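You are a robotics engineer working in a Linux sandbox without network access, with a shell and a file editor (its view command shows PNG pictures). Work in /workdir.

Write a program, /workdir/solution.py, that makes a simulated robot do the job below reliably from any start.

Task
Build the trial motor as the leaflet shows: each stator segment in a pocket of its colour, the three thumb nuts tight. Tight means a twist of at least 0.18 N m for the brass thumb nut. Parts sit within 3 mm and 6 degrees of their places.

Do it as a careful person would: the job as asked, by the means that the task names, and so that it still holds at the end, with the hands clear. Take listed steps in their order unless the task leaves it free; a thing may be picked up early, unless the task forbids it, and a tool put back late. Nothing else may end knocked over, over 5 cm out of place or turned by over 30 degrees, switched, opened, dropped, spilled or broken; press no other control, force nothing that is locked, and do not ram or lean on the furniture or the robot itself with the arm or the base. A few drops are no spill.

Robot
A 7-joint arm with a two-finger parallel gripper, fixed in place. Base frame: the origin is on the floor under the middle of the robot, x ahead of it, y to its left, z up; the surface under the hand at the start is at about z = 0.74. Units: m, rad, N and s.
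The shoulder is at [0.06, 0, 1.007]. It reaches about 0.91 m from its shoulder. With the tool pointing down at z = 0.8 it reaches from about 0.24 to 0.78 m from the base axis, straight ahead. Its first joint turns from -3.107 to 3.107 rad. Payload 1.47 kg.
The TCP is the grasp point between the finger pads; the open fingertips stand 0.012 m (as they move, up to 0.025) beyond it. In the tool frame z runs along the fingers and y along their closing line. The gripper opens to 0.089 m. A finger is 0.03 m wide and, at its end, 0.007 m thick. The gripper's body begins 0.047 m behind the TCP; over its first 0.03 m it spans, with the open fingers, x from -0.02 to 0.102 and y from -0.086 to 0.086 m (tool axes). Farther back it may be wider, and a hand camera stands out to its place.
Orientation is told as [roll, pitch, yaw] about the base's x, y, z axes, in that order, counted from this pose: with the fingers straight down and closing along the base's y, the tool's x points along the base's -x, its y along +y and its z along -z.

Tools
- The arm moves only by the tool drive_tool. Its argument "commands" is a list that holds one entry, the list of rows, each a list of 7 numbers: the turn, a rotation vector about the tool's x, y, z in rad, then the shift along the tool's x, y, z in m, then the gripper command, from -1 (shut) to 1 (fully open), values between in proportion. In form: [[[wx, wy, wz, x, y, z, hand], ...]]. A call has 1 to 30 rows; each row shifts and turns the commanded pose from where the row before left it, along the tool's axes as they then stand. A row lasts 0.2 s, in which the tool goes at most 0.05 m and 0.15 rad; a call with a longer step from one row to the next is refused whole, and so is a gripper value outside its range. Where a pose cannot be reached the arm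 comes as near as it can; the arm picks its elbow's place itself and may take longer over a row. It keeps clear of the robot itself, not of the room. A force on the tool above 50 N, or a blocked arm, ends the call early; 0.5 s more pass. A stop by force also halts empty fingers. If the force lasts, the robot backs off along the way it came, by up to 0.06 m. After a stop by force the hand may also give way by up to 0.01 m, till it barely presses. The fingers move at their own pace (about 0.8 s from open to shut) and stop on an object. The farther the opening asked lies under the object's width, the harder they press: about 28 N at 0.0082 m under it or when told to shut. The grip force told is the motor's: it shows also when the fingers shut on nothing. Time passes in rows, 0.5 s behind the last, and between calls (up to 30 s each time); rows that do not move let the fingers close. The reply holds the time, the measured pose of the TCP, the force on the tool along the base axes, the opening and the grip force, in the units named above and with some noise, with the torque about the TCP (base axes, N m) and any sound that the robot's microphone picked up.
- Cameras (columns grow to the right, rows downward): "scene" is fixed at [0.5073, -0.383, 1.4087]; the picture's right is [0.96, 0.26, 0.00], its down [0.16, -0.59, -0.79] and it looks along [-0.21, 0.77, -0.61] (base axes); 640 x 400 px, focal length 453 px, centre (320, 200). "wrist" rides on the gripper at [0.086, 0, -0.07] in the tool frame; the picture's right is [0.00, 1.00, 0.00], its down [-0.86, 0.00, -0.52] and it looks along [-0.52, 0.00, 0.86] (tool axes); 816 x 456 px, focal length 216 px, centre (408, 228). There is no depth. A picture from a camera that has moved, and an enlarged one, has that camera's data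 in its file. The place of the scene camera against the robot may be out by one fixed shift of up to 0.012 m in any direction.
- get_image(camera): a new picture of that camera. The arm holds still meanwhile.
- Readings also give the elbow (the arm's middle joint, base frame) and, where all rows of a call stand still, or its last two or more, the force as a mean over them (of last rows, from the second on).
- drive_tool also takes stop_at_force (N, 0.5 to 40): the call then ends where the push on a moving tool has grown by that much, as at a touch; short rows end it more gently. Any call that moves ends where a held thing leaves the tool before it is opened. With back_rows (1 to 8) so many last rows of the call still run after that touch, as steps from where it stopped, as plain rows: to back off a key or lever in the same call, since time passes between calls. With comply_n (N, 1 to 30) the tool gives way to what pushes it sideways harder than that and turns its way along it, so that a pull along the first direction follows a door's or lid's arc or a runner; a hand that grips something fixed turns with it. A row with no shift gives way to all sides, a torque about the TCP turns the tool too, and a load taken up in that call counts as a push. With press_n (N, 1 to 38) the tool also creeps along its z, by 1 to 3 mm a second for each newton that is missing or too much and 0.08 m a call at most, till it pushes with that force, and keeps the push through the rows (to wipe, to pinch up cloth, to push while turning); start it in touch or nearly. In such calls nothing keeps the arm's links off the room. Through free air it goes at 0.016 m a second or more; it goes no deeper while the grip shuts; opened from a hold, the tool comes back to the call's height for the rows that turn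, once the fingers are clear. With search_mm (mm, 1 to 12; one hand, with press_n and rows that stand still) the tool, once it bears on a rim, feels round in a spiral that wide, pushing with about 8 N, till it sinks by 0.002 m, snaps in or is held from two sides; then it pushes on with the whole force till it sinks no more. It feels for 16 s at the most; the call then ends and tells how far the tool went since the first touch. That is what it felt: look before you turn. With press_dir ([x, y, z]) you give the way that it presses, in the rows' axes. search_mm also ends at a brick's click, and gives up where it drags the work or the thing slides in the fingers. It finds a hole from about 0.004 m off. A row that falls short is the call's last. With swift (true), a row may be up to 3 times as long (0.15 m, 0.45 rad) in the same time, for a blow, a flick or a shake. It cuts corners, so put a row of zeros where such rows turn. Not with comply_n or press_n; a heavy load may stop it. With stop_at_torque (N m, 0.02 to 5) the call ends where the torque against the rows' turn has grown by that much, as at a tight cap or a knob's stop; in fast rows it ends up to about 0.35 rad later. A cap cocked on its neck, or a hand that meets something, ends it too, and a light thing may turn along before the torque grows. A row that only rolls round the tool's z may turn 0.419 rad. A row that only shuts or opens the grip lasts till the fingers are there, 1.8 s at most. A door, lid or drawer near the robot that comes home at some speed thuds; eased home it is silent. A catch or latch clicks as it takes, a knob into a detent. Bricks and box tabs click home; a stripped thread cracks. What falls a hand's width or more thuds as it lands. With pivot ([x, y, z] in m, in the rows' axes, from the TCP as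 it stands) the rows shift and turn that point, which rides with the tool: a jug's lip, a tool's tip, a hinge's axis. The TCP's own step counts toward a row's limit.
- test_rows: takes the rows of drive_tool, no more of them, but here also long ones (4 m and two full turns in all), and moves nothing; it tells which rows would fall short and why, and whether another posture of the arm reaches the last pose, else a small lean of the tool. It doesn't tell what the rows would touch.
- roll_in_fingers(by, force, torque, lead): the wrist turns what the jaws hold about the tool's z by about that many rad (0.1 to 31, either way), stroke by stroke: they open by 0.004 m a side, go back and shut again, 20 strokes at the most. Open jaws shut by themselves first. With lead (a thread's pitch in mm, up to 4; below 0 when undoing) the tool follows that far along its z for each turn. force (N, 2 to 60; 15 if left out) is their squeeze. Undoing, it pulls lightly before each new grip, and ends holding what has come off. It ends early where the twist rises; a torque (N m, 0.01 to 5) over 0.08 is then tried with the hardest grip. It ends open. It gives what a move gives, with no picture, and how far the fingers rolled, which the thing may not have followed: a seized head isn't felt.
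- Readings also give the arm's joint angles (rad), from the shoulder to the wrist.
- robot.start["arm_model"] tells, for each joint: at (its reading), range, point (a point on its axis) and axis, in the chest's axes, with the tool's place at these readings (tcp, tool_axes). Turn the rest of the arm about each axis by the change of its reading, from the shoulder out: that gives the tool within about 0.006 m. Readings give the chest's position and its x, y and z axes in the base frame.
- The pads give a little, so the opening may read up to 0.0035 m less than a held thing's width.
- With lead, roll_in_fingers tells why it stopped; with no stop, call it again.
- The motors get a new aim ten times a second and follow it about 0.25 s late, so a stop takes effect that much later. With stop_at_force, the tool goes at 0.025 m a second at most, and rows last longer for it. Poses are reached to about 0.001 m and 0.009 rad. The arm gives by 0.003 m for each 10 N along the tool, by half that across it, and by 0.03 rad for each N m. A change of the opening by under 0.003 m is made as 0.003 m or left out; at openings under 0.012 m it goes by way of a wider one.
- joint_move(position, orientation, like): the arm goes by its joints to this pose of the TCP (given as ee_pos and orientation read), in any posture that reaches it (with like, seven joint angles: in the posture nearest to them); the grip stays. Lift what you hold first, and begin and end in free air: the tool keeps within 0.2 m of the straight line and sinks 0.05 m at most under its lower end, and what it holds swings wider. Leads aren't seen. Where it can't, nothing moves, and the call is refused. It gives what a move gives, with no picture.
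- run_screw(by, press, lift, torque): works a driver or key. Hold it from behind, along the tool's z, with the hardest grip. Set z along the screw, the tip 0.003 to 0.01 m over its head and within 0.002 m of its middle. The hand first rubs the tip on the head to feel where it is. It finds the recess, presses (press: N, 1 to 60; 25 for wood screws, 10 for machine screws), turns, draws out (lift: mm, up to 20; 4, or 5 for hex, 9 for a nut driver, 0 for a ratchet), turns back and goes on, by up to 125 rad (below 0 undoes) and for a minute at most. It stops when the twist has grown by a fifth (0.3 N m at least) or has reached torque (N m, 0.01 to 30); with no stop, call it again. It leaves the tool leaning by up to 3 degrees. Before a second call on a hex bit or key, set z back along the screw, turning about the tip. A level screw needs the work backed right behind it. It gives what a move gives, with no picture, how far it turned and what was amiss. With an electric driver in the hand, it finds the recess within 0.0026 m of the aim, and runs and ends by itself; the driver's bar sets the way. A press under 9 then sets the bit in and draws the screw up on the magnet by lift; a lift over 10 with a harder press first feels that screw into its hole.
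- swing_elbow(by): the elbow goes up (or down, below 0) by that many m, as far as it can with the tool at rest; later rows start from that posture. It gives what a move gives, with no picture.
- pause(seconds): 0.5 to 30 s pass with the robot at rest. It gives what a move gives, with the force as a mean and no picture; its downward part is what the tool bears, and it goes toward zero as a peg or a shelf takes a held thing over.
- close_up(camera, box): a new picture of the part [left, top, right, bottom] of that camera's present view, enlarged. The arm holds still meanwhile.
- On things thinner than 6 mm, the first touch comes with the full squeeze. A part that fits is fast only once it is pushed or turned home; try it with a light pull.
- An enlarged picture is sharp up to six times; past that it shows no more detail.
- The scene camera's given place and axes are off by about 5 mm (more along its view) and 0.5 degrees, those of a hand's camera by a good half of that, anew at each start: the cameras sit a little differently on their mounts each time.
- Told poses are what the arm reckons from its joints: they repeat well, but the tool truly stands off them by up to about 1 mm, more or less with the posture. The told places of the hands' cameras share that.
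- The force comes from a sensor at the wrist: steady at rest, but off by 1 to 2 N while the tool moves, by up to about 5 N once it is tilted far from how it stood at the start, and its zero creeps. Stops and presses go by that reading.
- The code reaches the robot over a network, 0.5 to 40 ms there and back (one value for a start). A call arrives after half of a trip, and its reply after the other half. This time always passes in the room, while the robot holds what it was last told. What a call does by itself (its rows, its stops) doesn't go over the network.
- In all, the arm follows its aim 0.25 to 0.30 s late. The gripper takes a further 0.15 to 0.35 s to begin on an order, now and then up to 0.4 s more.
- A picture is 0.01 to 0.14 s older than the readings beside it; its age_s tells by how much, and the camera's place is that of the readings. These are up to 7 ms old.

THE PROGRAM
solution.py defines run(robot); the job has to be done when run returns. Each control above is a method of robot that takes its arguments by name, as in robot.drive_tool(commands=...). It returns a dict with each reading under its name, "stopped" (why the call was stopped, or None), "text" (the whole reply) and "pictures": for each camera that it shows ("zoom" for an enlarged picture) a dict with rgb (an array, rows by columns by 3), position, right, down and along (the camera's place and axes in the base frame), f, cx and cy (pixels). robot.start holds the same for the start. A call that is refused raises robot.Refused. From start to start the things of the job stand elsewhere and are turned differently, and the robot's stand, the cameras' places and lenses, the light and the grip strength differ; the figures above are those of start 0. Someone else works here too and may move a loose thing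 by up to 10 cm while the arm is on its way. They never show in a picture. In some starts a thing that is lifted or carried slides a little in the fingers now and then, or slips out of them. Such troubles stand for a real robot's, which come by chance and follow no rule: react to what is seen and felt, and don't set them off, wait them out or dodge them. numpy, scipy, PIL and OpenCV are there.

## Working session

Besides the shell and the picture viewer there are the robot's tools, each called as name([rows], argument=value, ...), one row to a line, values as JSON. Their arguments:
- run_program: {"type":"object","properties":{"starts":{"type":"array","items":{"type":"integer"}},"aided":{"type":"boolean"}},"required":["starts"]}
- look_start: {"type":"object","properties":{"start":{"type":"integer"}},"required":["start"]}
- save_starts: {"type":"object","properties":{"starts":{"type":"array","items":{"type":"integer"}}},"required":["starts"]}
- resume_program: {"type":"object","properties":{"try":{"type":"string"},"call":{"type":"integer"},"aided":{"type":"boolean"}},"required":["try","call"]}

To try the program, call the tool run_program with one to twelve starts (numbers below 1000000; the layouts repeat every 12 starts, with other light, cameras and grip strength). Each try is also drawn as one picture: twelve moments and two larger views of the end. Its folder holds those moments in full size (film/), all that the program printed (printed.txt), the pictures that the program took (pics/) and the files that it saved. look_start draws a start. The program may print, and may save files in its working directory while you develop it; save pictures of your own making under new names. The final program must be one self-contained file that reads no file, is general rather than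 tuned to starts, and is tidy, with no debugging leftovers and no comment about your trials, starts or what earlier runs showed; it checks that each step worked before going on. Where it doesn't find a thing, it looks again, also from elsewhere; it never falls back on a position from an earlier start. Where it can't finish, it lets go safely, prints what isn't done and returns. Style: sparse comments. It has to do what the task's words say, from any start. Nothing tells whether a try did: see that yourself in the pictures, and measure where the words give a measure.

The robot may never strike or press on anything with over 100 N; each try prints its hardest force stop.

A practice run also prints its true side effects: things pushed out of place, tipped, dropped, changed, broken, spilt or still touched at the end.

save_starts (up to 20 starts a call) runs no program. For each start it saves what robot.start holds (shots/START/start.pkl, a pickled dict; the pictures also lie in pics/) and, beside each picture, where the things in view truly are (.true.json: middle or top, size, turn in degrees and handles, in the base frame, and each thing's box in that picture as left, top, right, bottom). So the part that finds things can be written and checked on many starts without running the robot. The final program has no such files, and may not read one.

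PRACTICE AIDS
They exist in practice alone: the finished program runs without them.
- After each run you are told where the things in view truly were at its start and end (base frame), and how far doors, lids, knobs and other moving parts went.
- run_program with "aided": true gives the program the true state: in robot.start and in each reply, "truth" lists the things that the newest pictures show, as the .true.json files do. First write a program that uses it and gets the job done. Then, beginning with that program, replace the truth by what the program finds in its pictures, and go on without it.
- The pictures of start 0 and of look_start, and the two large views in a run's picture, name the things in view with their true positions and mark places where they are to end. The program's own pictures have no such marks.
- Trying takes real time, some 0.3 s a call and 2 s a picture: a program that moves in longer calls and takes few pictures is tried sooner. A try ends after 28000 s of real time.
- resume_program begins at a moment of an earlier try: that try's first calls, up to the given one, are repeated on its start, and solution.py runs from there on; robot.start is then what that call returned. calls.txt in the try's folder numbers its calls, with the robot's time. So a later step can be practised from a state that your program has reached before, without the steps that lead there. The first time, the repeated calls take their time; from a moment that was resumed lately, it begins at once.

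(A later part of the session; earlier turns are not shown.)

View /workdir/v/a.png

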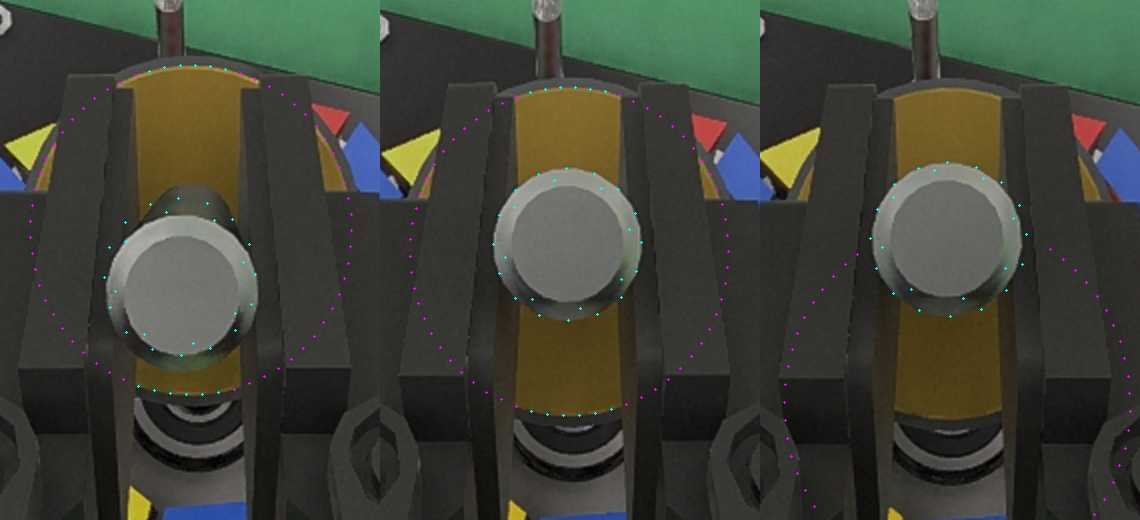

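```bash
cd /workdir && ls && wc -l src/*.py && cat dev/build.sh && cat src/h_handling.py
```

```text
__pycache__
dev
pics
runs
shots
solution.py
src
start0
v
   90 src/a_head.py
  296 src/b_shapes.py
  191 src/c_view.py
  239 src/d_kinds.py
   51 src/e_calib.py
  189 src/f_arm.py
  303 src/g_bench.py
  233 src/h_handling.py
  248 src/z_job.py
 1840 total
#!/bin/bash
# usage: build.sh [extra.py ...]
cd /workdir
cat src/[a-z]_*.py "$@" > solution.py
python3 -m py_compile solution.py && wc -l solution.py
# ---------------------------------------------------------------- taking and putting down

def cramped(gap):
    return 1500 * max(0., .006 - gap) + 30 * (gap < .0005)


class Handling(Bench):
    """Plans grasps, takes parts up and puts them down."""

    def __init__(self, robot):
        super().__init__(robot)
        self.tried, self.bad_spots, self.searches = [], [], 0

    def strain(self, pose):
        """The cost of turning the wrist to a pose and of holding it there."""
        twist = self.arm.polar(pose)[5]
        return (.2 * abs(twist - self.arm.polar(self.arm.pose)[5]) + 3 * max(0., abs(twist) + pose.tilt - 2.3)
                + 2 * pose.tilt * abs(twist) + 30 * max(0., .05 - self.arm.leeway(pose)))

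    def plan_grasp(self, part, seats):
        """Gives the cheapest grasp on a part, with its cost."""
        arm, kind, options = self.arm, part.kind, []
        for grasp in kind.grasps:
            pose = part.pose @ grasp.pose
            if arm.reaches(pose) and arm.reaches(pose + .03 * UP):
                on_part = (kind.rest or ORIGIN).inv() @ grasp.pose
                suits = grasp.suits and any(arm.reaches(seat @ on_part) for seat in seats)
                detour = 0 if suits else 3 if grasp.rights or not kind.rest else 8
                failures = sum(d < .01 and a < .2 for d, a in (apart(pose, t) for t in self.tried))
                options.append((grasp.cost + detour + 2 * failures + self.strain(pose), replace(grasp, suits=suits), pose))
        points, best = self.obstacles(part), (np.inf, None)
        for cost, grasp, pose in sorted(options, key=lambda o: o[0]):
            for extra, play in ((0, .016), (1, .008)):
                if cost + extra < best[0]:
                    opening = min(OPEN, grasp.width + grasp.doubt / 2 + (-.011 if grasp.inside else play))
                    total = cost + extra + cramped(min(self.gap(pose + h * UP, opening, points) for h in (0, .025)))
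                    if total < best[0]:
                        best = (total, replace(grasp, opening=opening))
        return best

    def over(self, part, grasp, room):
        """The pose above a grasp at which the fingers are that far over the part's top."""
        goal = part.pose @ grasp.pose
        return goal + (part.points[:, 2].max() - lowest(goal, hand_boxes(grasp.width)[:1]) + room) * UP

    def station(self, part, grasp):
        """The pose from which the part is looked at before it is taken; its camera looks from above."""
        pose = self.over(part, grasp, .045)
        if pose.R[2, 0] < -.1:
            pose = Pose(part.pose.p + (part.kind.height + .06) * UP - .03 * heading(pose.yaw), hand(pose.yaw))
        return self.arm.drawn_in(pose)

    def approach(self, name, seats):
        """Goes over a part of this name, and looks till it is seen where the hand is."""
        part, unclear = None, []
        for _ in range(8):
            choice = [part] if part else [p for p in self.loose if p.kind.name == name]
            if not choice:
                self.look_for(name)
                continue
            (_, grasp), chosen = min(((self.plan_grasp(p, seats), p) for p in choice), key=lambda o: o[0][0])
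            if grasp is None:
                self.loose, part = [p for p in self.loose if p not in choice], None
                continue
            station, place = self.station(chosen, grasp), chosen.pose.p
            distance, angle = apart(self.arm.pose, station)
            if part and distance < .012 and angle < .4:
                return part, grasp
            self.arm.asked = grasp.opening
            self.travel(station)
            seen = self.notice(self.view(place + chosen.kind.looks.face * UP, 1.8), place, .13)
            if chosen in self.loose and any(norm(place - p) < .008 for p in unclear):
                return chosen, grasp
            self.loose = [p for p in self.loose if p is not chosen]
            seen = [p for p in seen if p.kind.name == name]
            part = next((p for p in seen if norm(p.pose.p - place) < .012), None)
            if not seen:
                unclear.append(place)
                self.look_round(name, place)
        raise Trouble(f'the {name} is not found in reach')

    def look_round(self, name, place):
        """Looks for a part, standing or fallen, near a place and then on the motor, and takes it off that."""
        self.may_lie.add(name)
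        self.arm.asked = OPEN
        for side in (1, -1) if self.arm.polar(self.arm.pose)[5] > 0 else (-1, 1):
            self.notice(self.overlook(place, side), place, .3)
            if self.missing(name, self.loose) < 1:
                return
        stray = self.find_stray(name)
        grasp = stray and self.plan_grasp(stray, [])[1]
        if grasp:
            self.lost, self.arm.asked = place, grasp.opening
            self.travel(self.over(stray, grasp, .03))
            self.take(stray, grasp)
            self.lost = None
            self.put_down()

    def look_for(self, name):
        """Looks over the whole table, from another side each time."""
        self.searches += 1
        if self.searches > 8:
            raise Missing(f'no {name} part is found')
        self.may_lie.add(name)
        self.arm.asked = OPEN
        radius, height, side = ((.6, .27, -1), (.45, .27, 1), (.62, .31, 1), (.4, .31, -1))[self.searches % 4]
        self.take_stock(self.sweep(radius, height, side))

    def take(self, part, grasp):
        arm, kind = self.arm, part.kind
        goal, over = part.pose @ grasp.pose, self.over(part, grasp, .008)
        self.tried.append(goal)
        arm.asked = grasp.opening
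        if apart(arm.aim, over)[1] > .15:
            self.drive(straight(arm.aim, arm.drawn_in(over + .03 * UP)))
        self.drive(straight(arm.aim, over) + [over])
        self.settle(over)
        if arm.feel(goal, 5) and arm.pose.p[2] > goal.p[2] + .002 + grasp.doubt:
            raise Trouble(f'the fingers met something on the way to the {kind.name}')
        arm.grip(grasp.width + .016 if grasp.inside else 0.)
        if not grasp.inside and not max(.005, grasp.width - .006 - 2 * grasp.doubt) < arm.width < grasp.width + .004 + .001 * grasp.cost:
            arm.grip(grasp.opening)
            raise Trouble(f'the {kind.name} is not between the fingers')
        planned, actual = grasp.pose.inv(), arm.pose.inv() @ part.pose
        between_tips = grasp.pose([0, 0, tip(grasp.width)])
        R = rot(rotvec(actual.R @ planned.R.T) * EY) @ planned.R
        self.load = Load(kind, Pose(actual(between_tips) * (1 - EY) - R @ between_tips, R), grasp)
        if kind.rest and (grasp.suits or grasp.rights):
            self.load = Load(KINDS[kind.name], self.load.held @ kind.rest, grasp)
        self.loose = [p for p in self.loose if p is not part]
        self.tried.pop()
        stuck = arm.move(arm.drawn_in(over), .005, stop_at_force=20)
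        self.check_hold(stuck)
        if stuck:
            self.let_go(grasp.opening, .05)
            raise Trouble(f'the {kind.name} does not come up')

    def fetch(self, name, seats):
        """Takes a part in a grasp that suits its seat, first putting it where that is possible."""
        for _ in range(6):
            part, grasp = self.approach(name, seats)
            self.take(part, grasp)
            if grasp.suits:
                return
            self.put_down()
        raise Trouble(f'no good hold on the {name} is found')

    def attitudes(self, azimuth):
        """The hand's orientations in which the held part can be put down, with their costs."""
        load = self.load
        if load.grasp.rights:
            return [(hand(azimuth + t, lean), 2 * (max(load.grasp.rights) - lean))
                    for lean in load.grasp.rights for t in (0, -.4, .4, -.8, .8)]
        if load.kind.rest:
            yaws = azimuth + ALL_ROUND[::2]
        else:
            twists = (0., -.4, .4) if load.held.tilt > .2 else (-TAU / 4, TAU / 4)
            yaws = azimuth - np.array(twists) - load.held.inv().yaw
        return [(rot(a * UP) @ load.held.R.T, 0.) for a in yaws]

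    def free_place(self):
        """A pose for the held part on a bare spot of the table, from where it is easy to take."""
        arm, load, points = self.arm, self.load, self.obstacles()
        hull = ConvexHull(np.array(self.known_top + list(self.plate(PLATE_BODY)))[:, :2]).equations
        spots = np.array([arm.around(az, r, self.table) for az in np.arange(-.6, 1.8, .05) for r in np.arange(.36, .69, .025)])
        outside = (spots[:, :2] @ hull[:, :2].T + hull[:, 2]).max(1)
        room = cKDTree(points[:, :2]).query(spots[:, :2])[0] - min(load.kind.radius, .055)
        costs = 3 * norm(spots - arm.pose.p) + 60 * np.maximum(0, .045 - room) + 40 * np.maximum(0, outside + .03)
        costs += sum(10 * (norm(spots - spot) < .07) for spot in self.bad_spots)
        onward = [g for g in load.kind.grasps if load.kind.rest and (g.suits or g.rights)]
        best = (np.inf, None)
        for i in np.argsort(costs)[:80]:
            for R, cost in self.attitudes(arm.azimuth(spots[i])) if costs[i] < best[0] else ():
                body = load.kind.body @ (R @ load.held.R).T
                place = Pose(spots[i] - body.min(0) - np.ptp(body, axis=0) * FLAT / 2, R @ load.held.R)
                pose = place @ load.held.inv()
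                cost += costs[i] + self.strain(pose)
                if cost < best[0] and arm.reaches(pose):
                    cost += cramped(self.gap(pose, load.grasp.width + .02, points) - .004)
                    cost += cramped(cKDTree(place(load.kind.body)).query(points, distance_upper_bound=.03)[0].min() - .01)
                    if onward and cost < best[0]:
                        cost += min([8] + [self.strain(place @ g.pose) + cramped(self.gap(place @ g.pose, g.width + .016, points) - .004)
                                           for g in onward if arm.reaches(place @ g.pose)])
                    best = min(best, (cost, place), key=lambda o: o[0])
        if best[1] is None:
            raise Trouble('there is no room to put the part down')
        return best[1]

    def put_down(self):
        arm, load = self.arm, self.load
        place = self.free_place()
        goal, spot = place @ load.held.inv(), place.p * FLAT + self.table * UP
        self.bad_spots.append(spot)
        self.travel(goal + .05 * UP)
        self.settle(goal + .05 * UP)
        margin = .012 + load.grasp.doubt
        touched = arm.feel(goal + -margin * UP, 4)
        self.check_hold(touched)
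        if not touched or arm.pose.p[2] > goal.p[2] + margin:
            raise Trouble('the table is not felt where it should be')
        self.bad_spots.pop()
        self.loose.append(Part(load.kind, upright(spot, place.yaw)))
        self.let_go(load.grasp.width + (-.011 if load.grasp.inside else .02), load.kind.height + .01)

    def let_go(self, opening, height):
        self.load = None
        self.arm.grip(opening)
        self.rise(height)

    def measure_load(self):
        """Sees how the part lies in the fingers now, and tells whether it was made out."""
        arm, load = self.arm, self.load
        kind, top = load.kind, upright(load.kind.height * UP)

        def outline(eye):
            return moved(kind.outline(top(eye)), top.inv())
        view = self.view((arm.pose @ load.held)([0, 0, kind.looks.face]), 1.7 if kind.radius > .05 else 2.5)
        slack = (.003, .002, .003, .02, .08, .04) if load.grasp.inside else (.002, .0006, .0003, .003, .004, .02)
        score, pose = refine([view], outline, arm.pose @ load.held @ top, slack, (2.5, 2, 1.2, .7, .7), arm.pose.R)
        pads = Pose(np.array([0, 0, tip(arm.width) - .004]), np.eye(3))
        for pitches in ((0,), (-.2, -.1, .1, .2), (-.4, -.3, .3, .4)):
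            if score < .8:
                poses = [arm.pose @ pads @ Pose(z * UP, rot(a * EY)) @ pads.inv() @ load.held @ top
                         for z in np.arange(-.003, .01, .003) for a in pitches]
                rough = view.search(outline, poses, .009, .0015)[1]
                loose = refine([view], outline, rough, (.003, .002, .003, .02, .08, .04), (2, 1.2, .7, .7), arm.pose.R)
                if loose[0] > max(score + .15, .55):
                    score, pose = loose
        if score > .45:
            load.held = arm.pose.inv() @ pose @ top.inv()
        return score > .45
```

```bash
cd /workdir && cat src/z_job.py && cat dev/log.py
```

```text
# ---------------------------------------------------------------- the job

NUT_TORQUE = .28
NUDGES = np.array([[0, 0, 0], [0, 0, 0], [1, 0, 0], [-.5, .87, 0], [-.5, -.87, 0]]) * MM


@dataclass
class Fit:
    """How a part goes in. The heights are those of its foot over the table."""
    kind: str
    home: float         # where it rests
    entry: float        # where it may first touch
    caught: float       # below this it has found its seat
    release: float      # the opening that lets it go
    pusher: float       # the opening for pressing on it
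    top: float          # the face that is pressed on, over its foot
    drop: float = 0.    # how far it slides home by itself
    force: float = 8.   # the push that sets it in
    firm: float = 14.   # the push that brings it home

    @property
    def press_fit(self):
        return self.firm > 20


LEAFLET_STEPS = [
    Fit('bearing', .022, .044, .0292, .04, 0., .016, firm=44.),
    *[Fit(colour, .03, .074, .046, .038, 0., .044, drop=.009) for colour in ('red', 'yellow', 'blue') for _ in range(3)],
    Fit('rotor', .02, .074, .03, .034, 0., .118, drop=.0005),
    Fit('ring', .074, .1085, .09, .028, .07, .011, force=10.),
    *[Fit('spacer', .078, .1085, .097, .025, .01, .016, force=6.)] * 3,
    Fit('shield', .094, .138, .101, .056, .033, .018),
    Fit('bearing', .104, .138, .135, .042, .015, .016, firm=35.),
    *[Fit('nut', .1, .1085, .1072, .04, .04, .016, force=4.)] * 3]


class Job(Handling):
    """Goes through the leaflet's steps."""

    def __init__(self, robot):
        super().__init__(robot)
        self.seat, self.regrasps = None, 0

    def seats(self, fit):
        """The poses that the part may end in."""
        if fit.kind in PAINT:
            poses = [p for p, c in zip(self.pockets, self.colours) if c == fit.kind]
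        elif fit.kind in ('ring', 'shield'):
            poses = [self.studs @ upright([0, 0, 0], a) for a in THIRDS]
        else:
            places = self.studs(STUD_RADIUS * heading(THIRDS)) if fit.kind in ('spacer', 'nut') else [self.housing.p]
            poses = [upright(p, a) for p in places for a in ALL_ROUND]
        poses = [pose + fit.home * UP for pose in poses]
        return [pose for pose in poses if all(p.kind.name != fit.kind or norm(pose.p - p.pose.p) > .01 for p in self.built)]

    def choose_seat(self, fit):
        on_part, points = self.load.held.inv(), self.obstacles()
        options = [(self.strain(s @ on_part) + cramped(self.gap(s @ on_part + fit.drop * UP, fit.release, points)), s)
                   for s in self.seats(fit) if self.arm.reaches(s @ on_part)]
        if not options:
            raise Trouble(f'the {fit.kind} is held the wrong way for its seat')
        return min(options, key=lambda o: o[0])[1]

    def foot(self):
        return (self.arm.pose @ self.load.held).p[2] - self.table

    def insert(self, fit, seat):
        """Lowers the held part into its seat till it is caught there."""
        arm, load = self.arm, self.load
        rise = (fit.entry - fit.home + .008) * UP
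        self.travel(seat @ load.held.inv() + rise + .008 * UP)
        for nudge in NUDGES:
            if self.measure_load() and self.regrasps < 2:
                self.regrasps += 1
                raise Trouble(f'the {fit.kind} has slid in the fingers')
            goal = seat @ load.held.inv() + nudge
            self.settle(goal + rise)
            self.check_hold(arm.feel(goal + fit.drop * UP, fit.force))
            if self.foot() < fit.caught:
                return
            self.drive(straight(arm.aim, goal + rise + .008 * UP, .015) + [goal + rise + .008 * UP])
        raise Trouble(f'the {fit.kind} does not go into its seat')

    def leave(self, fit, seat):
        """Takes the caught part as far as the hold on it allows, and lets go."""
        goal, self.load = seat @ self.load.held.inv(), None
        if fit.press_fit:
            self.push(goal.p + .005 * UP, 35)
        elif fit.kind == 'nut':
            self.turn(seat)
        self.let_go(fit.release, .07)

    def push(self, goal, limit):
        """Pushes straight down till the TCP is at the goal or the force at its limit, and eases off."""
        arm = self.arm
        R, out = arm.pose.R, heading(arm.azimuth(goal))
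        for _ in range(30):
            step = min(.004, (limit - arm.force[2]) / 1700, arm.pose.p[2] - goal[2] + .001)
            if arm.pose.p[2] < goal[2] or arm.force[2] > limit - 1.2:
                break
            side = (.5 * (goal - arm.pose.p) + arm.force / 4000) * FLAT - .15 * step * out
            if arm.move(arm.aim + (side - step * UP)):
                break
        arm.follow(straight(arm.aim, Pose(goal * FLAT + arm.pose.p[2] * UP, R), .01))

    def come_over(self, fit, seat, tips):
        """Goes over a seated part, and gives the pose in which the fingertips are that high over its foot."""
        arm, points = self.arm, np.vstack([self.obstacles(), seat(KINDS[fit.kind].body)])
        poses = [Pose(seat.p + (tips + tip(fit.pusher)) * UP, hand(a)) for a in seat.yaw + ALL_ROUND]
        goal = min(filter(arm.reaches, poses), key=lambda p: self.strain(p) + cramped(self.gap(p + .003 * UP, fit.pusher, points)))
        over = goal + (fit.entry - fit.home + fit.top - tips + .005) * UP
        arm.grip(fit.pusher)
        self.travel(over)
        self.settle(over)
        return goal

    def press(self, fit, seat, force):
        """Presses on the part with the fingertips, and feels how high it then stands."""
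        arm = self.arm
        level = self.come_over(fit, seat, fit.top)
        down = level + -.004 * UP
        if arm.feel(down, 4):
            self.push(down.p, force)
            self.rise(.005)
            arm.feel(down, 3)
        proud = arm.pose.p[2] - level.p[2]
        self.rise(.06)
        return proud

    def turn(self, seat):
        """Turns the nut between the fingers till it is tight, and tells how far they rolled."""
        arm, rolled = self.arm, 0.
        for _ in range(6):
            reply = self.robot.roll_in_fingers(by=13., force=15., torque=NUT_TORQUE, lead=1.)
            stopped = arm.read(reply) or ''
            arm.aim, arm.asked = arm.pose, arm.width
            rolled += reply['fingers rolled']
            if arm.width < .02:
                self.lost = seat.p
                raise Trouble('the nut is not between the fingers')
            if 'twist' in stopped:
                return rolled
            self.settle(Pose(seat.p + (.0075 + tip(.026)) * UP, hand(arm.pose.yaw)))
        raise Trouble('the nut does not get tight')

    def tighten(self, fit, seat):
        """Takes a nut that is on its stud, and turns it tight."""
        goal = self.come_over(fit, seat, .006)
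        if self.arm.feel(goal, 5):
            raise Trouble('the fingers do not get round the nut')
        rolled = self.turn(seat)
        self.let_go(fit.release, .07)
        return rolled

    def inspect(self, fit, seat):
        """How high the picture shows the part over its seat; None if it does not show it there."""
        kind, arm = KINDS[fit.kind], self.arm
        if norm((arm.pose.p - seat.p)[:2]) > .02 or arm.pose.tilt > .2:
            self.travel(Pose(seat.p + (kind.height + .09) * UP, hand(arm.azimuth(seat.p))))
        view = self.view(seat([0, 0, kind.looks.face]), 1.7 if kind.radius > .05 else 2.5)
        score, pose = max((refine([view], kind.outline, seat + h * UP, (.0004, .0004, .003, .004, .004, .02))
                           for h in np.arange(0, fit.entry - fit.home + .004, .004)), key=lambda f: f[0])
        return pose.p[2] - seat.p[2] if score > .5 else None

    def secure(self, fit, seat):
        """Makes sure that the part sits right down in its seat."""
        for harder in (0, 5, 10, 10):
            proud = None if fit.press_fit else self.inspect(fit, seat)
            if proud is not None and abs(proud) < .002:
                return
            if fit.kind == 'nut':
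                if self.tighten(fit, seat) < 2 and proud is None:
                    return
                continue
            proud = self.press(fit, seat, min(44, fit.firm + harder))
            if abs(proud) < .0015:
                return
            if proud < 0:
                break
        self.seat, self.lost = None, seat.p
        raise Trouble(f'the {fit.kind} does not sit right')

    def recover(self, fit):
        """Empties the hand after a step has gone wrong, and finds out where the part is."""
        if self.load:
            self.put_down()
            self.seat = None
        self.rise_to(.19)
        if self.lost is not None:
            if not self.seat or norm((self.lost - self.seat.p)[:2]) > .05 or self.inspect(fit, self.seat) is None:
                self.seat = None
                self.look_round(fit.kind, self.lost)
            self.lost = None

    def mount_part(self, fit):
        if not self.seat:
            self.fetch(fit.kind, self.seats(fit))
            self.seat = self.choose_seat(fit)
            self.insert(fit, self.seat)
            self.leave(fit, self.seat)
        self.secure(fit, self.seat)
        self.remember_fixture()
        self.built.append(Part(KINDS[fit.kind], self.seat))
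        self.seat, self.regrasps, self.searches = None, 0, 0

    def check_nuts(self, fit):
        """Goes round the nuts again till none of them turns."""
        for _ in range(3):
            if max(self.tighten(fit, p.pose) for p in self.built if p.kind.name == 'nut') < 2:
                return
        raise Trouble('the nuts do not stay tight')

    def persist(self, step, fit):
        for attempt in range(10):
            try:
                if attempt:
                    self.recover(fit)
                return step(fit)
            except (Trouble, self.robot.Refused) as trouble:
                print(f'Trying again, as {trouble}.')
        raise Trouble(f'the step with the {fit.kind} keeps failing')

    def build(self):
        self.explore()
        for fit in LEAFLET_STEPS[len(self.built):]:
            self.persist(self.mount_part, fit)
        self.persist(self.check_nuts, LEAFLET_STEPS[-1])

    def withdraw(self):
        """Leaves the hand empty and clear of everything."""
        for _ in range(4):
            try:
                if self.load:
                    self.put_down()
                return self.rise_to(.25)
            except (Trouble, self.robot.Refused) as trouble:
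                print(f'The hand is not clear yet, as {trouble}.')


def run(robot):
    job = Job(robot)
    try:
        job.build()
        print('The motor is built, and its nuts are tight.')
    except (Trouble, Missing, robot.Refused) as trouble:
        left = [fit.kind for fit in LEAFLET_STEPS[len(job.built):]] + ['the last check of the nuts']
        print(f'Stopped, as {trouble}. Not done: {", ".join(left)}.')
    job.withdraw()


# ---- dev logging
import time as _time
np.set_printoptions(suppress=True,precision=1,linewidth=200)
_NAMES={'bearing':'bearing','red':'red st','yellow':'yellow st','blue':'blue st','rotor':'magnet','ring':'terminal','spacer':'spacer','shield':'shield','nut':'nut'}
_LOG=open('log.txt','w'); _TR=open('trace.txt','w')
def _p(*a): print(*a,file=_LOG,flush=True)
class _R:
    def __init__(s,r): s.r=r; s.start=r.start; s.Refused=r.Refused; s.n=0; s.truth=[]; s.t=0
    def __getattr__(s,k):
        f=getattr(s.r,k)
        def g(**a):
            d=f(**a); s.n+=1; s.t=d.get('t',s.t)
            if k=='close_up': s.truth=d.get('truth',[])
            st=d.get('stopped')
            if k!='close_up' and 'ee_pos' in d: print('#%d %.1f %s'%(s.n,s.t,k[:5]),len(a.get('commands',[[]])[0]),np.array(d['ee_pos'])*1e3,np.degrees(d['orientation']),'F',np.array(d['wrist_force']),'T',np.array(d['ft_torque'])*100,'w%.1f g%.0f'%(d['gripper_width']*1e3,d['gripper_force']),'q',' '.join('%.2f'%x for x in d['joint angles']),(st or '')[:200],file=_TR,flush=True)
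            if st and 'changed by as much' not in st: _p('   !! #%d'%s.n,k,st[:110])
            for l in d['text'].split('\n'):
                if any(w in l.lower() for w in ('sound','heard','short','thud','click','crack')): _p('   ~~ #%d'%s.n,l[:150])
            if k=='joint_move': _p('   joint_move #%d'%s.n,np.round(d['joint angles'],1))
            if k=='roll_in_fingers': _p('   roll',d.get('fingers rolled'),d.get('strokes'),np.array(d['ee_pos'])*1e3)
            return d
        return g
def _true(job,name,p):
    c=[t for t in job.robot.truth if _NAMES.get(name.split()[-1],'?') in t['name']]
    if not c: return ''
    t=min(c,key=lambda t:norm(np.array(t['centre'])-p)); e=(np.array(t['centre'])-p)*1e3
    return 'true-est %s yaw %s tilt %s'%(e,t['yaw'],t['tilt']) if norm(e)<60 else ''
def _mid(kind,pose): return pose((kind.body.min(0)+kind.body.max(0))/2)
def _wrap(cls,name,after):
    f=getattr(cls,name)
    def g(s,*a,**k):
        t=_time.process_time(); before=s.load.held if s.load else None
        try: r=f(s,*a,**k)
        except Trouble as e: _p('#%d t%.0f %s RAISES %s'%(s.robot.n,s.robot.t,name,e),s.arm.pose.p*1e3,'w%.1f'%(s.arm.width*1e3)); raise
        m=after(s,r,before,*a)
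        if m is not None: _p('#%d t%.0f %s'%(s.robot.n,s.robot.t,name),m)
        return r
    setattr(cls,name,g)
def _ix(p): return FALLEN[p.kind.name].index(p.kind) if p.kind in FALLEN.get(p.kind.name,()) else -1
def _pl(s,p): return '%s%d(%d,%d)'%(p.kind.name[:3]+('/%d/'%_ix(p) if p.kind.rest else ''),p.score*100,p.pose.p[0]*1e3,p.pose.p[1]*1e3)
def _q(s): return np.round(s.arm.reply['joint angles'],1)[[2,4,6]]
_wrap(Bench,'measure_housing',lambda s,r,b:'mount %s H %s %.1f studs %.1f plate %.1f %s CAL=%s'%(s.mount*1e3,s.housing.p*1e3,np.degrees(s.housing.yaw),np.degrees(s.studs.yaw),np.degrees(s.plate.yaw),''.join(c[0] for c in s.colours),np.round(np.r_[s.mount,s.housing.p,s.housing.yaw,s.gain],5).tolist()))
_wrap(Bench,'touch',lambda s,r,b,p,a:'%.1f expected %.1f'%(r*1e3,p[2]*1e3))
_wrap(Bench,'take_stock',lambda s,r,b,v:'%d '%len(s.loose)+' '.join(_pl(s,p) for p in s.loose+s.stands)+(' leaflet %s'%(s.leaflet.p*1e3) if s.leaflet else ' NO LEAFLET'))
_wrap(Bench,'notice',lambda s,r,b,*a:' '.join(_pl(s,p) for p in r)+' | %d'%len(s.loose))
_wrap(Handling,'approach',lambda s,r,b,*a:'%s lean %.2f tw %.1f cost %.1f open %.0f suits %d rights %s %s'%(_pl(s,r[0]),(r[0].pose@r[1].pose).tilt,s.arm.polar(r[0].pose@r[1].pose)[5],r[1].cost,r[1].opening*1e3,r[1].suits,r[1].rights,_true(s,r[0].kind.name,_mid(r[0].kind,r[0].pose))))
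_wrap(Handling,'take',lambda s,r,b,*a:'w%.1f F%s q%s'%(s.arm.width*1e3,s.arm.force,_q(s)))
_wrap(Handling,'put_down',lambda s,r,b:_pl(s,s.loose[-1])+' q%s'%_q(s))
_SC=[]
_refine=refine
def refine(*a,**k):
    r=_refine(*a,**k); _SC.append(r[0]); return r
def _sc(n=2):
    r=' '.join('%.2f'%x for x in _SC[-n:]); return r
def _clr(cls,name):
    f=getattr(cls,name)
    def g(*a): _SC.clear(); return f(*a)
    setattr(cls,name,g)
_clr(Handling,'measure_load'); _clr(Job,'inspect')
_wrap(Handling,'measure_load',lambda s,r,b:'%s %s d%s r%s w%.1f %s'%('SLID' if r else '',_sc(),(s.load.held.p-b.p)*1e3,np.degrees(rotvec(s.load.held.R@b.R.T)),s.arm.width*1e3,_true(s,s.load.kind.name,_mid(s.load.kind,s.arm.pose@s.load.held))))
_wrap(Job,'foot',lambda s,r,b:'%.1f F%s'%(r*1e3,s.arm.force))
_wrap(Job,'push',lambda s,r,b,g,l:'left %.1f w%.1f'%((s.arm.pose.p[2]-g[2])*1e3,s.arm.width*1e3))
_wrap(Job,'press',lambda s,r,b,*a:'proud %.1f'%(r*1e3))
_wrap(Job,'turn',lambda s,r,b,*a:'%.1f'%r)
_wrap(Job,'inspect',lambda s,r,b,f,seat:'%s %.2f high %s %s'%(f.kind,max(_SC),r and '%.1f'%(r*1e3),_true(s,f.kind,_mid(KINDS[f.kind],seat))))
_wrap(Bench,'find_stray',lambda s,r,b,n:'none' if r is None else '%s size %s %s'%(r.pose.p*1e3,np.ptp(r.kind.body,axis=0)*1e3,_true(s,n,_mid(r.kind,r.pose))))
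import json as _json
def _P(p): return None if p is None else np.r_[p.p,rotvec(p.R)].round(6).tolist()
def _U(v): return None if v is None else Pose(np.array(v[:3]),rot(v[3:]))
def _dump(s):
    L=lambda ps:[(p.kind.name,_ix(p),_P(p.pose)) for p in ps]
    d=dict(mount=s.mount.tolist(),gain=np.array(s.gain).tolist(),table=float(s.table),poses=[_P(x) for x in (s.housing,s.plate,s.studs,s.leaflet)],pockets=[_P(x) for x in s.pockets],colours=s.colours,loose=L(s.loose),stands=L(s.stands),built=L(s.built),top=np.round(s.known_top,3).tolist(),lie=list(s.may_lie),asked=float(s.arm.asked))
    open('states.txt','a').write('%d %s\n'%(s.robot.n,_json.dumps(d)))
def _restore(s):
    d=STATE; L=lambda ps:[Part(KINDS[n] if i<0 else FALLEN[n][i],_U(v)) for n,i,v in ps]
    s.mount,s.gain,s.table=np.array(d['mount']),np.array(d['gain']),d['table']; s.housing,s.plate,s.studs,s.leaflet=map(_U,d['poses'])
    s.pockets=[_U(x) for x in d['pockets']]; s.colours=d['colours']; s.loose,s.stands,s.built=L(d['loose']),L(d['stands']),L(d['built'])
    s.known_top=[np.array(x) for x in d['top']]; s.may_lie=set(d['lie']); s.arm.asked=d['asked']; s.remember_fixture()
_mp=Job.mount_part
def _mount(s,fit):
    _dump(s); _p('#%d ---- %s'%(s.robot.n,fit.kind))
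    if len(s.built)>=STOP_AFTER: raise SystemExit
    return _mp(s,fit)
Job.mount_part=_mount
STATE=None; STOP_AFTER=99; FIRST=0
_run=run
def run(robot):
    t=_time.process_time()
    r=_R(robot); r.n=FIRST
    if STATE:
        r.start['pictures']['wrist']={'f':215.6,'cx':408.,'cy':228.}; Job.explore=_restore
    try: _run(r)
    except SystemExit: pass
    finally: _p('cpu %.0f'%(_time.process_time()-t))
```

```bash
cd /workdir && cat src/a_head.py src/b_shapes.py
```

```text
"""Builds the trial motor step by step as its leaflet shows, guided by the wrist camera and by touch."""
from contextlib import suppress
from dataclasses import dataclass, replace

import cv2
import numpy as np
from scipy.ndimage import gaussian_filter1d, maximum_filter1d
from scipy.optimize import least_squares
from scipy.spatial import ConvexHull, cKDTree
from scipy.spatial.distance import cdist
from scipy.spatial.transform import Rotation

MM = 1e-3
TAU = 2 * np.pi
EX, EY, UP = np.eye(3)
FLAT = np.array([1., 1., 0.])
DOWN = np.diag([-1., 1., -1.])
TABLE_GUESS = .74
CAMERA_AT = np.array([.086, 0., -.07])


class Trouble(Exception):
    """A step did not work out."""


class Missing(Exception):
    """A part is nowhere to be seen."""


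def rot(v):
    return Rotation.from_rotvec(np.asarray(v, float)).as_matrix()


def rotvec(R):
    return Rotation.from_matrix(R).as_rotvec()


def norm(v):
    return np.linalg.norm(v, axis=-1)


def unit(v):
    return v / np.maximum(norm(v), 1e-12)[..., None]


def wrap(a, period=TAU):
    return (a + period / 2) % period - period / 2


def heading(a):
    return np.stack([np.cos(a), np.sin(a), np.zeros_like(a, float)], -1)


def bearing_of(v):
    return np.arctan2(v[1], v[0])


@dataclass
class Pose:
    p: np.ndarray
    R: np.ndarray

    def __matmul__(self, other):
        return Pose(self.p + self.R @ other.p, self.R @ other.R)

    def __call__(self, points):
        return np.asarray(points) @ self.R.T + self.p

    def __add__(self, shift):
        return Pose(self.p + shift, self.R)

    def inv(self):
        return Pose(-self.R.T @ self.p, self.R.T)

    @property
    def yaw(self):
        return bearing_of(self.R[:, 0])

    @property
    def tilt(self):
        return np.arccos(min(1., abs(self.R[2, 2])))


def upright(p, yaw=0.):
    return Pose(np.array(p, float), rot(yaw * UP))


ORIGIN = upright([0, 0, 0])


# ---------------------------------------------------------------- outlines of the parts
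# An outline has a row for each edge sample: point, tangent, outward direction, and the mix of
# (red, green, blue, chroma) that is higher inside than outside; all zero takes either sense.

ANY = np.zeros(4)
LIGHT = np.array([.4, .2, .4, 0.])
GREY = np.array([.9, -.6, .4, -.5])
VIVID = np.array([0., 0., 0., 1.])
BRASS = np.array([1., 0., -.8, 0.])
PAINT = {'red': np.array([.8, -1., .2, 0.]), 'yellow': np.array([.4, .5, -.9, 0.]),
         'blue': np.array([-.5, -.4, .9, 0.])}
STUD_RADIUS = .067
POCKET_RADIUS = .0409
THIRDS, NINTHS = np.arange(3) * TAU / 3, np.arange(9) * TAU / 9
LEAFLET_WIDTH, LEAFLET_LENGTH, LEAFLET_SLOPE = .42, .297, np.radians(62)


def samples(P, T, N, mix):
    return np.hstack([np.broadcast_to(x, (len(P), x.shape[-1])) for x in (P, T, N, mix)])


def line(a, b, outward, mix, step=1.6):
    a, b = np.array(a) * MM, np.array(b) * MM
    n = max(2, round(norm(b - a) / step / MM))
    return samples(a + np.outer((np.arange(n) + .7) / (n + .4), b - a), unit(b - a), np.array(outward, float), mix)


def polygon(corners, z, mix, step=1.6):
    c = np.c_[corners, np.full(len(corners), z)]
    return np.vstack([line(a, b, unit(np.cross(b - a, UP)), mix, step) for a, b in zip(c, np.roll(c, -1, 0))])


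def arc(r, z, mix, n=36, about=0., half=np.pi, x=0.):
    a = about + half * ((np.arange(n) + .5) * 2 / n - 1)
    return samples((r * heading(a) + [x, 0, z]) * MM, heading(a + TAU / 4), heading(a), mix)


def flanks(r, z0, z1, eye, mix, step=1.6):
    off = np.arccos(min(1., r * MM / max(norm(eye[:2]), 1e-6)))
    out = [heading(bearing_of(eye) + s * off) for s in (-1, 1)]
    return [line(r * d + z0 * UP, r * d + z1 * UP, d, mix, step) for d in out] if off > .9 else []


def moved(rows, pose):
    return np.hstack([pose(rows[:, :3]), rows[:, 3:6] @ pose.R.T, rows[:, 6:9] @ pose.R.T, rows[:, 9:]])


def turned(rows, a):
    return moved(rows, upright([0, 0, 0], a))


def unhidden(rows, eye, r, top):
    """Drops the samples that lie behind a cylinder round the part's axis."""
    P = rows[:, :3]
    d = (eye - P) * (np.maximum(top * MM - P[:, 2], 0) / np.maximum(eye[2] - P[:, 2], 1e-6))[:, None]
    t = np.clip(-(P * d * FLAT).sum(1) / np.maximum((d * d * FLAT).sum(1), 1e-12), 0, 1)
    return rows[(norm((P + t[:, None] * d) * FLAT) > r * MM) | (P[:, 2] >= top * MM)]


def half_width(y):
    return 13.25 + .364 * y


def segment_outline(colour):
    mix = PAINT[colour]
    caps = [[(-half_width(a), a), (half_width(a), a), (half_width(b), b), (-half_width(b), b)]
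            for a, b in ((5.2, 15), (-15, -10.5))]
    tops = [polygon(c, 44, mix) for c in caps]

    def outline(eye):
        rows = list(tops)
        for s in (-1, 1):
            if (eye - [s * .01325, 0, 0]) @ [s * .94, -.342, 0] > .3 * norm(eye - .04 * UP):
                for a, b in ((7, 15), (-15, -12.2)):
                    for z, m in ((36, mix), (0, ANY)):
                        rows.append(line([s * half_width(a), a, z], [s * half_width(b), b, z], -UP, m))
                for y, out in ((6.7, 1), (-12, -1)):
                    rows.append(line([s * half_width(y), y, 2], [s * half_width(y), y, 35], out * EY, mix, 4))
        return np.vstack(rows)
    return outline


class Wedge:
    """A block of a segment, with the edges of its faces; the faces named in joined lie against other blocks."""
    FACES = {'in': (0, 1, 5, 4), 'out': (2, 3, 7, 6), 'left': (3, 0, 4, 7), 'right': (1, 2, 6, 5),
             'foot': (3, 2, 1, 0), 'top': (4, 5, 6, 7)}

    def __init__(self, ys, zs, mix, joined=(), inset=0., step=2.):
        corners = np.array([(s * (half_width(y) - inset), y, z) for z in zs
                            for s, y in ((-1, ys[0]), (1, ys[0]), (1, ys[1]), (-1, ys[1]))])
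        faces = list(self.FACES.values())
        self.normals = np.array([unit(np.cross(*np.diff(corners[list(f[:3])], axis=0))) for f in faces])
        self.levels = (self.normals * corners[[f[0] for f in faces]]).sum(1) * MM
        self.free = np.array([name not in joined for name in self.FACES])
        rows, self.sides = [], []
        for i, face in enumerate(faces):
            for a, b in zip(face, face[1:] + face[:1]):
                j = next(k for k, other in enumerate(faces) if k != i and a in other and b in other)
                if mix.any() or self.free[j]:
                    rows.append(line(corners[a], corners[b], unit(np.cross(corners[b] - corners[a], self.normals[i])), mix, step))
                    self.sides += [(i, j)] * len(rows[-1])
        self.rows, self.sides = np.vstack(rows), np.array(self.sides)

    def outline(self, eye):
        facing = self.normals @ eye - self.levels
        front = self.free & (facing > .12 * norm(eye))
        return self.rows[front[self.sides[:, 0]] & ~front[self.sides[:, 1]]]

    def hides(self, P, eye):
        rate = (eye - P) @ self.normals.T
        t = (self.levels - .3 * MM - P @ self.normals.T) / (rate + 1e-12)
        return np.where(rate < 0, t, 0).max(1) < np.where(rate > 0, t, 1).min(1)


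def fallen_segment_outline(colour):
    mix = PAINT[colour]
    blocks = [Wedge((5.2, 15), (36, 44), mix, ['foot']), Wedge((-15, -10.5), (36, 44), mix, ['foot']),
              Wedge((5.2, 6.7), (0, 36), mix, ['top', 'out'], step=4), Wedge((-12, -10.5), (0, 36), mix, ['top', 'in'], step=4),
              Wedge((6.7, 15), (0, 36), ANY, ['top', 'in'], step=3), Wedge((-15, -12), (0, 36), ANY, ['top', 'out'], step=3)]
    coil = Wedge((-10.5, 5.2), (3, 41), ANY, inset=1.5)

    def outline(eye):
        rows = np.vstack([b.outline(eye) for b in blocks])
        return rows[~np.any([b.hides(rows[:, :3], eye) for b in blocks + [coil]], 0)]
    return outline


def bearing_outline(eye):
    return np.vstack([arc(13.1, 16, -LIGHT, 48), arc(8.8, 16, LIGHT, 28),
                      arc(15.8, 15.8, GREY, 20, bearing_of(-eye), 1.5)])


def spacer_outline(eye):
    near, steep = bearing_of(eye), norm(eye[:2]) < .012
    rows = [arc(7.4, 15.6, LIGHT, 22, near + np.pi, 1.5), arc(3.6, 14.7, -LIGHT, 8, near + np.pi, 1.2),
            arc(7.45, 15.6 if steep else .4, LIGHT, 22, near, 1.4)]
    return np.vstack(rows + flanks(7.5, 1, 15, eye, LIGHT, 2.5))


def rotor_outline(eye):
    disc = unhidden(arc(22.5, 50, BRASS, 64), eye, 7, 118)
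    if norm(eye[:2]) < .03 and eye[2] < .21:
        return np.vstack([disc, arc(6, 117, LIGHT, 16), arc(5.1, 118, ANY, 8)])
    over = min(110., 50 + 15 * max(eye[2] - .05, .01) / max(norm(eye[:2]), .01))
    return np.vstack([disc, arc(5.1, 118, ANY, 10, bearing_of(-eye), 1.5)]
                     + flanks(6, 51, over, eye, -BRASS, max(2., (over - 50) / 8)))


def behind_drum(P, eye, r, z0, z1):
    d = eye - P
    t0, t1 = np.sort((np.array([[z0 + .3], [z1 - .3]]) * MM - P[:, 2]) / (d[:, 2] + 1e-12), 0).clip(0, 1)
    t = np.clip(-(P * d * FLAT).sum(1) / (d * d * FLAT).sum(1).clip(1e-12), t0, t1)
    return (t1 > t0) & (norm((P + t[:, None] * d) * FLAT) < (r - .3) * MM)


def turned_outline(drums, bore, mix, step=1.5):
    """The outline from any side of a part that is a stack of drums, each given by its radius and its two ends."""
    def outline(eye):
        rows = []
        for r, z0, z1 in drums:
            rows += flanks(r, z0 + .5, z1 - .5, eye, mix, step)
            for z, out in ((z0, -1), (z1, 1)):
                rim = arc(r, z, mix, round(TAU * r / step))
                side, face = ((eye - rim[:, :3]) * rim[:, 6:9]).sum(1) > 0, (eye[2] - z * MM) * out > 0
                rim[:, 8] = out
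                rim[side & face, 9:] = ANY
                rows.append(rim[side | face])
        rows = np.vstack(rows)
        P = rows[:, :3]
        rows[np.any([behind_drum(P, 2 * P - eye, *d) for d in drums], 0), 9:] = ANY
        holes = [arc(bore, z - .5 * out, -mix, 14) for z, out in ((drums[0][1], -1), (drums[-1][2], 1))
                 if (eye[2] - z * MM) * out > .4 * norm(eye)]
        return np.vstack([rows[~np.any([behind_drum(P, eye, *d) for d in drums], 0)]] + holes)
    return outline


nut_outline = turned_outline([(7.8, 0, 6), (13.4, 6, 15.6)], 3.3, BRASS)


def mirror_band(eye, r, z0, z1, step, ends, half=.85):
    """A lying drum of polished steel mirrors the table, but for a band that lies between the eye and the sky."""
    middle = bearing_of(unit(eye * FLAT) - EX)
    rows = [line(r * heading(a) + (z0 + 1) * UP, r * heading(a) + (z1 - 1) * UP, heading(a + s * TAU / 4), GREY, step)
            for s in (-1, 1) for a in [middle + s * half]]
    for z, out in ends:
        rows.append(arc(r, z, GREY, int(r) // 3 * 2 + 1, middle, .9 * half))
        rows[-1][:, 6:9] = out * UP
    return np.vstack(rows)


def fallen_rotor_outline(eye):
    body = mirror_band(eye, 24, 20, 50, 2.5, [(20, -1), (50, 1)])
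    body = body[abs(body[:, :3] @ unit(np.cross(eye, UP))) > .0065]
    shaft = np.vstack([mirror_band(eye, 6, 52, 118, 3.5, [(118, 1)]), mirror_band(eye, 6, 0, 18, 3.5, [(0, -1)])])
    hidden = .024 * (eye[2] - .035) / norm(eye[:2])
    return np.vstack([body, shaft[(shaft[:, 2] > .05 + max(0., -hidden)) | (shaft[:, 2] < .02 - max(0., hidden))]])


def fallen_bearing_outline(eye):
    seal = [arc(13.1, 15.5 if eye[2] > 0 else .5, -LIGHT, 16)] if abs(eye[2] - .008) > .25 * norm(eye) else []
    return np.vstack([mirror_band(eye, 16, 0, 16, 3, [(.15, -1), (15.85, 1)], .95)] + seal)


def silhouette(r, height, eye, mix, n, half=np.pi, hole=False):
    """The edge of a plate round a stud's place, which is its top edge on the far side."""
    rows = arc(r, 0, mix, n, 0, half, STUD_RADIUS / MM)
    rows[:, 2] = height * MM * ((((eye - rows[:, :3]) * rows[:, 6:9]).sum(1) < 0) != hole)
    return rows


def thrice(third, eye):
    return np.vstack([turned(third(rot(-a * UP) @ eye), a) for a in THIRDS])


def ring_outline(eye):
    tracks = [arc(r + 1.56 * s, 11.1, s * BRASS, 5, 0, .85) for r in (35.9, 41.9, 47.9) for s in (-1, 1)]
    post = turned(arc(3.25, 16.9, np.array([0., 1., -.3, 0.]), 12, x=42), TAU / 6)
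    rows = thrice(lambda e: np.vstack(tracks + [post, silhouette(9, 3.3, e, np.array([0., -1., 0., 0.]), 12, 2.)]), eye)
    return unhidden(rows, eye, 53, 11)


def shield_outline(eye):
    def arm(e):
        sides = [line([27, 8 * s, z], [55, 8 * s, z], s * EY, GREY, 5) for s in (-1, 1) for z in [6 * (s * e[1] < .008)]]
        return np.vstack(sides + [silhouette(9.75, 5.9, e, GREY, 16, 2.),
                                  arc(3.5, 6, -LIGHT, 8, bearing_of(e - STUD_RADIUS * EX), 1.5, STUD_RADIUS / MM)])
    far = bearing_of(-eye)
    return np.vstack([unhidden(thrice(arm, eye), eye, 22, 18), arc(22, 17.6, LIGHT, 12, far, 1.3),
                      arc(17.5, 18, ANY, 12, far + np.pi, 1.2), arc(16.45, 16.7, ANY, 12, far, 1.2)])


def black_square(half, z):
    """The edges of a plate that lie on the far side, where its top borders on the table."""
    rows = polygon(half * np.array([(-1, -1), (1, -1), (1, 1), (-1, 1)]), z, np.array([0., -1., 0., 0.]), 6)
    return lambda eye: rows[((eye - rows[:, :3]) * rows[:, 6:9]).sum(1) < 0]


plate_outline, stand_base_outline = black_square(90, 10), black_square(35, 5)


def stand_outline(eye):
    return np.vstack([arc(22, 27.5, LIGHT, 30, bearing_of(-eye), 1.6), arc(6.9, 27, -LIGHT, 12), stand_base_outline(eye)])


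RIM_MARKS = np.vstack([turned(polygon([(58.1, -10), (63, -10), (63, 10), (58.1, 10)], 44.3, VIVID, 4), k * TAU / 9)
                       for k in range(9)])
FLOOR_MARKS = np.vstack([turned(polygon([(36.1, -6.9), (49.8, -6.9), (49.8, 6.9), (36.1, 6.9)], 30.3, VIVID, 5), k * TAU / 9)
                         for k in range(9)])


def housing_outline(eye):
    P = FLOOR_MARKS[:, :3]
    at_rim = P + (eye - P) * (.044 - P[:, 2:]) / (eye[2] - P[:, 2:])
    clear = (norm(at_rim[:, :2]) < .055) & (norm((at_rim - P)[:, :2]) < .009)
    return np.vstack([RIM_MARKS, FLOOR_MARKS[clear], arc(64.1, 44, LIGHT, 40, bearing_of(-eye), 1.4)])


def stud_outline(eye):
    return thrice(lambda e: np.vstack([arc(6.5, 43, LIGHT, 12, 0, 1.2, 67), arc(2, 108.5, ANY, 6, x=67)]), eye)


LEAFLET_RISE = LEAFLET_LENGTH * np.array([0, np.cos(LEAFLET_SLOPE), np.sin(LEAFLET_SLOPE)])
LEAFLET_EDGE = np.vstack([line(-LEAFLET_WIDTH / 2 / MM * EX, LEAFLET_WIDTH / 2 / MM * EX, -EY, GREY, 15)]
                         + [line(x * EX, x * EX + .4 * LEAFLET_RISE / MM, np.sign(x) * EX, GREY, 15)
                            for x in (-LEAFLET_WIDTH / 2 / MM, LEAFLET_WIDTH / 2 / MM)])


# ---------------------------------------------------------------- the room that things take, as surface points

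def drum(r, z0, z1, x=0., hollow=0.):
    circles = [(q, z1) for q in np.arange(r, hollow, -4)] + [(r, z) for z in np.arange(z0, z1, 6)]
    return np.vstack([arc(q, z, ANY, 4 * int(.36 * q + 1), x=x)[:, :3] for q, z in circles])


def sheet(corner, a, b, step):
    u, v = np.meshgrid(*(np.linspace(0, 1, int(norm(np.array(e)) / step) + 2) for e in (a, b)))
    return (np.array(corner) + np.outer(u, a) + np.outer(v, b)) * MM


def threefold(points):
    return np.vstack([points @ rot(a * UP).T for a in THIRDS])


SEGMENT_BODY = np.array([(u * half_width(y), y, z) for y in np.linspace(-15, 15, 8) for u in np.linspace(-1, 1, 8)
                         for z in np.linspace(0, 44, 9) if abs(u) == 1 or abs(y) == 15 or z in (0, 44)]) * MM
RING_BODY = np.vstack([drum(53, 0, 11, hollow=28), threefold(drum(9, 0, 4, 67)), threefold(drum(3.3, 11, 17, -42))])
SHIELD_BODY = np.vstack([drum(22, 0, 18), threefold(np.vstack([
    drum(9.8, 0, 6, 67), sheet([22, -8, 6], 36 * EX, 16 * EY, 5), sheet([22, -2, 11], 22 * EX, 4 * EY, 5)]))])
HOUSING_BODY = np.vstack([drum(64, 10, 44, hollow=55), threefold(drum(3, 44, 108.5, 67)), threefold(drum(6.5, 25, 43, 67))])
NUT_BODY = np.vstack([drum(7.8, 0, 0), drum(13.4, 6, 15.6)])
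ROTOR_BODY = np.vstack([drum(6, 0, 118), drum(24, 20, 50), drum(24, 20, 20)])
STAND_BODY = np.vstack([drum(22, 5, 28), sheet([-35, -35, 7], 70 * EX, 70 * EY, 5)])
PLATE_BODY = sheet([-90, -90, 10], 180 * EX, 180 * EY, 6)
LEAFLET_BODY = sheet(-LEAFLET_WIDTH / 2 / MM * EX, LEAFLET_WIDTH / MM * EX, LEAFLET_RISE / MM, 9)
```

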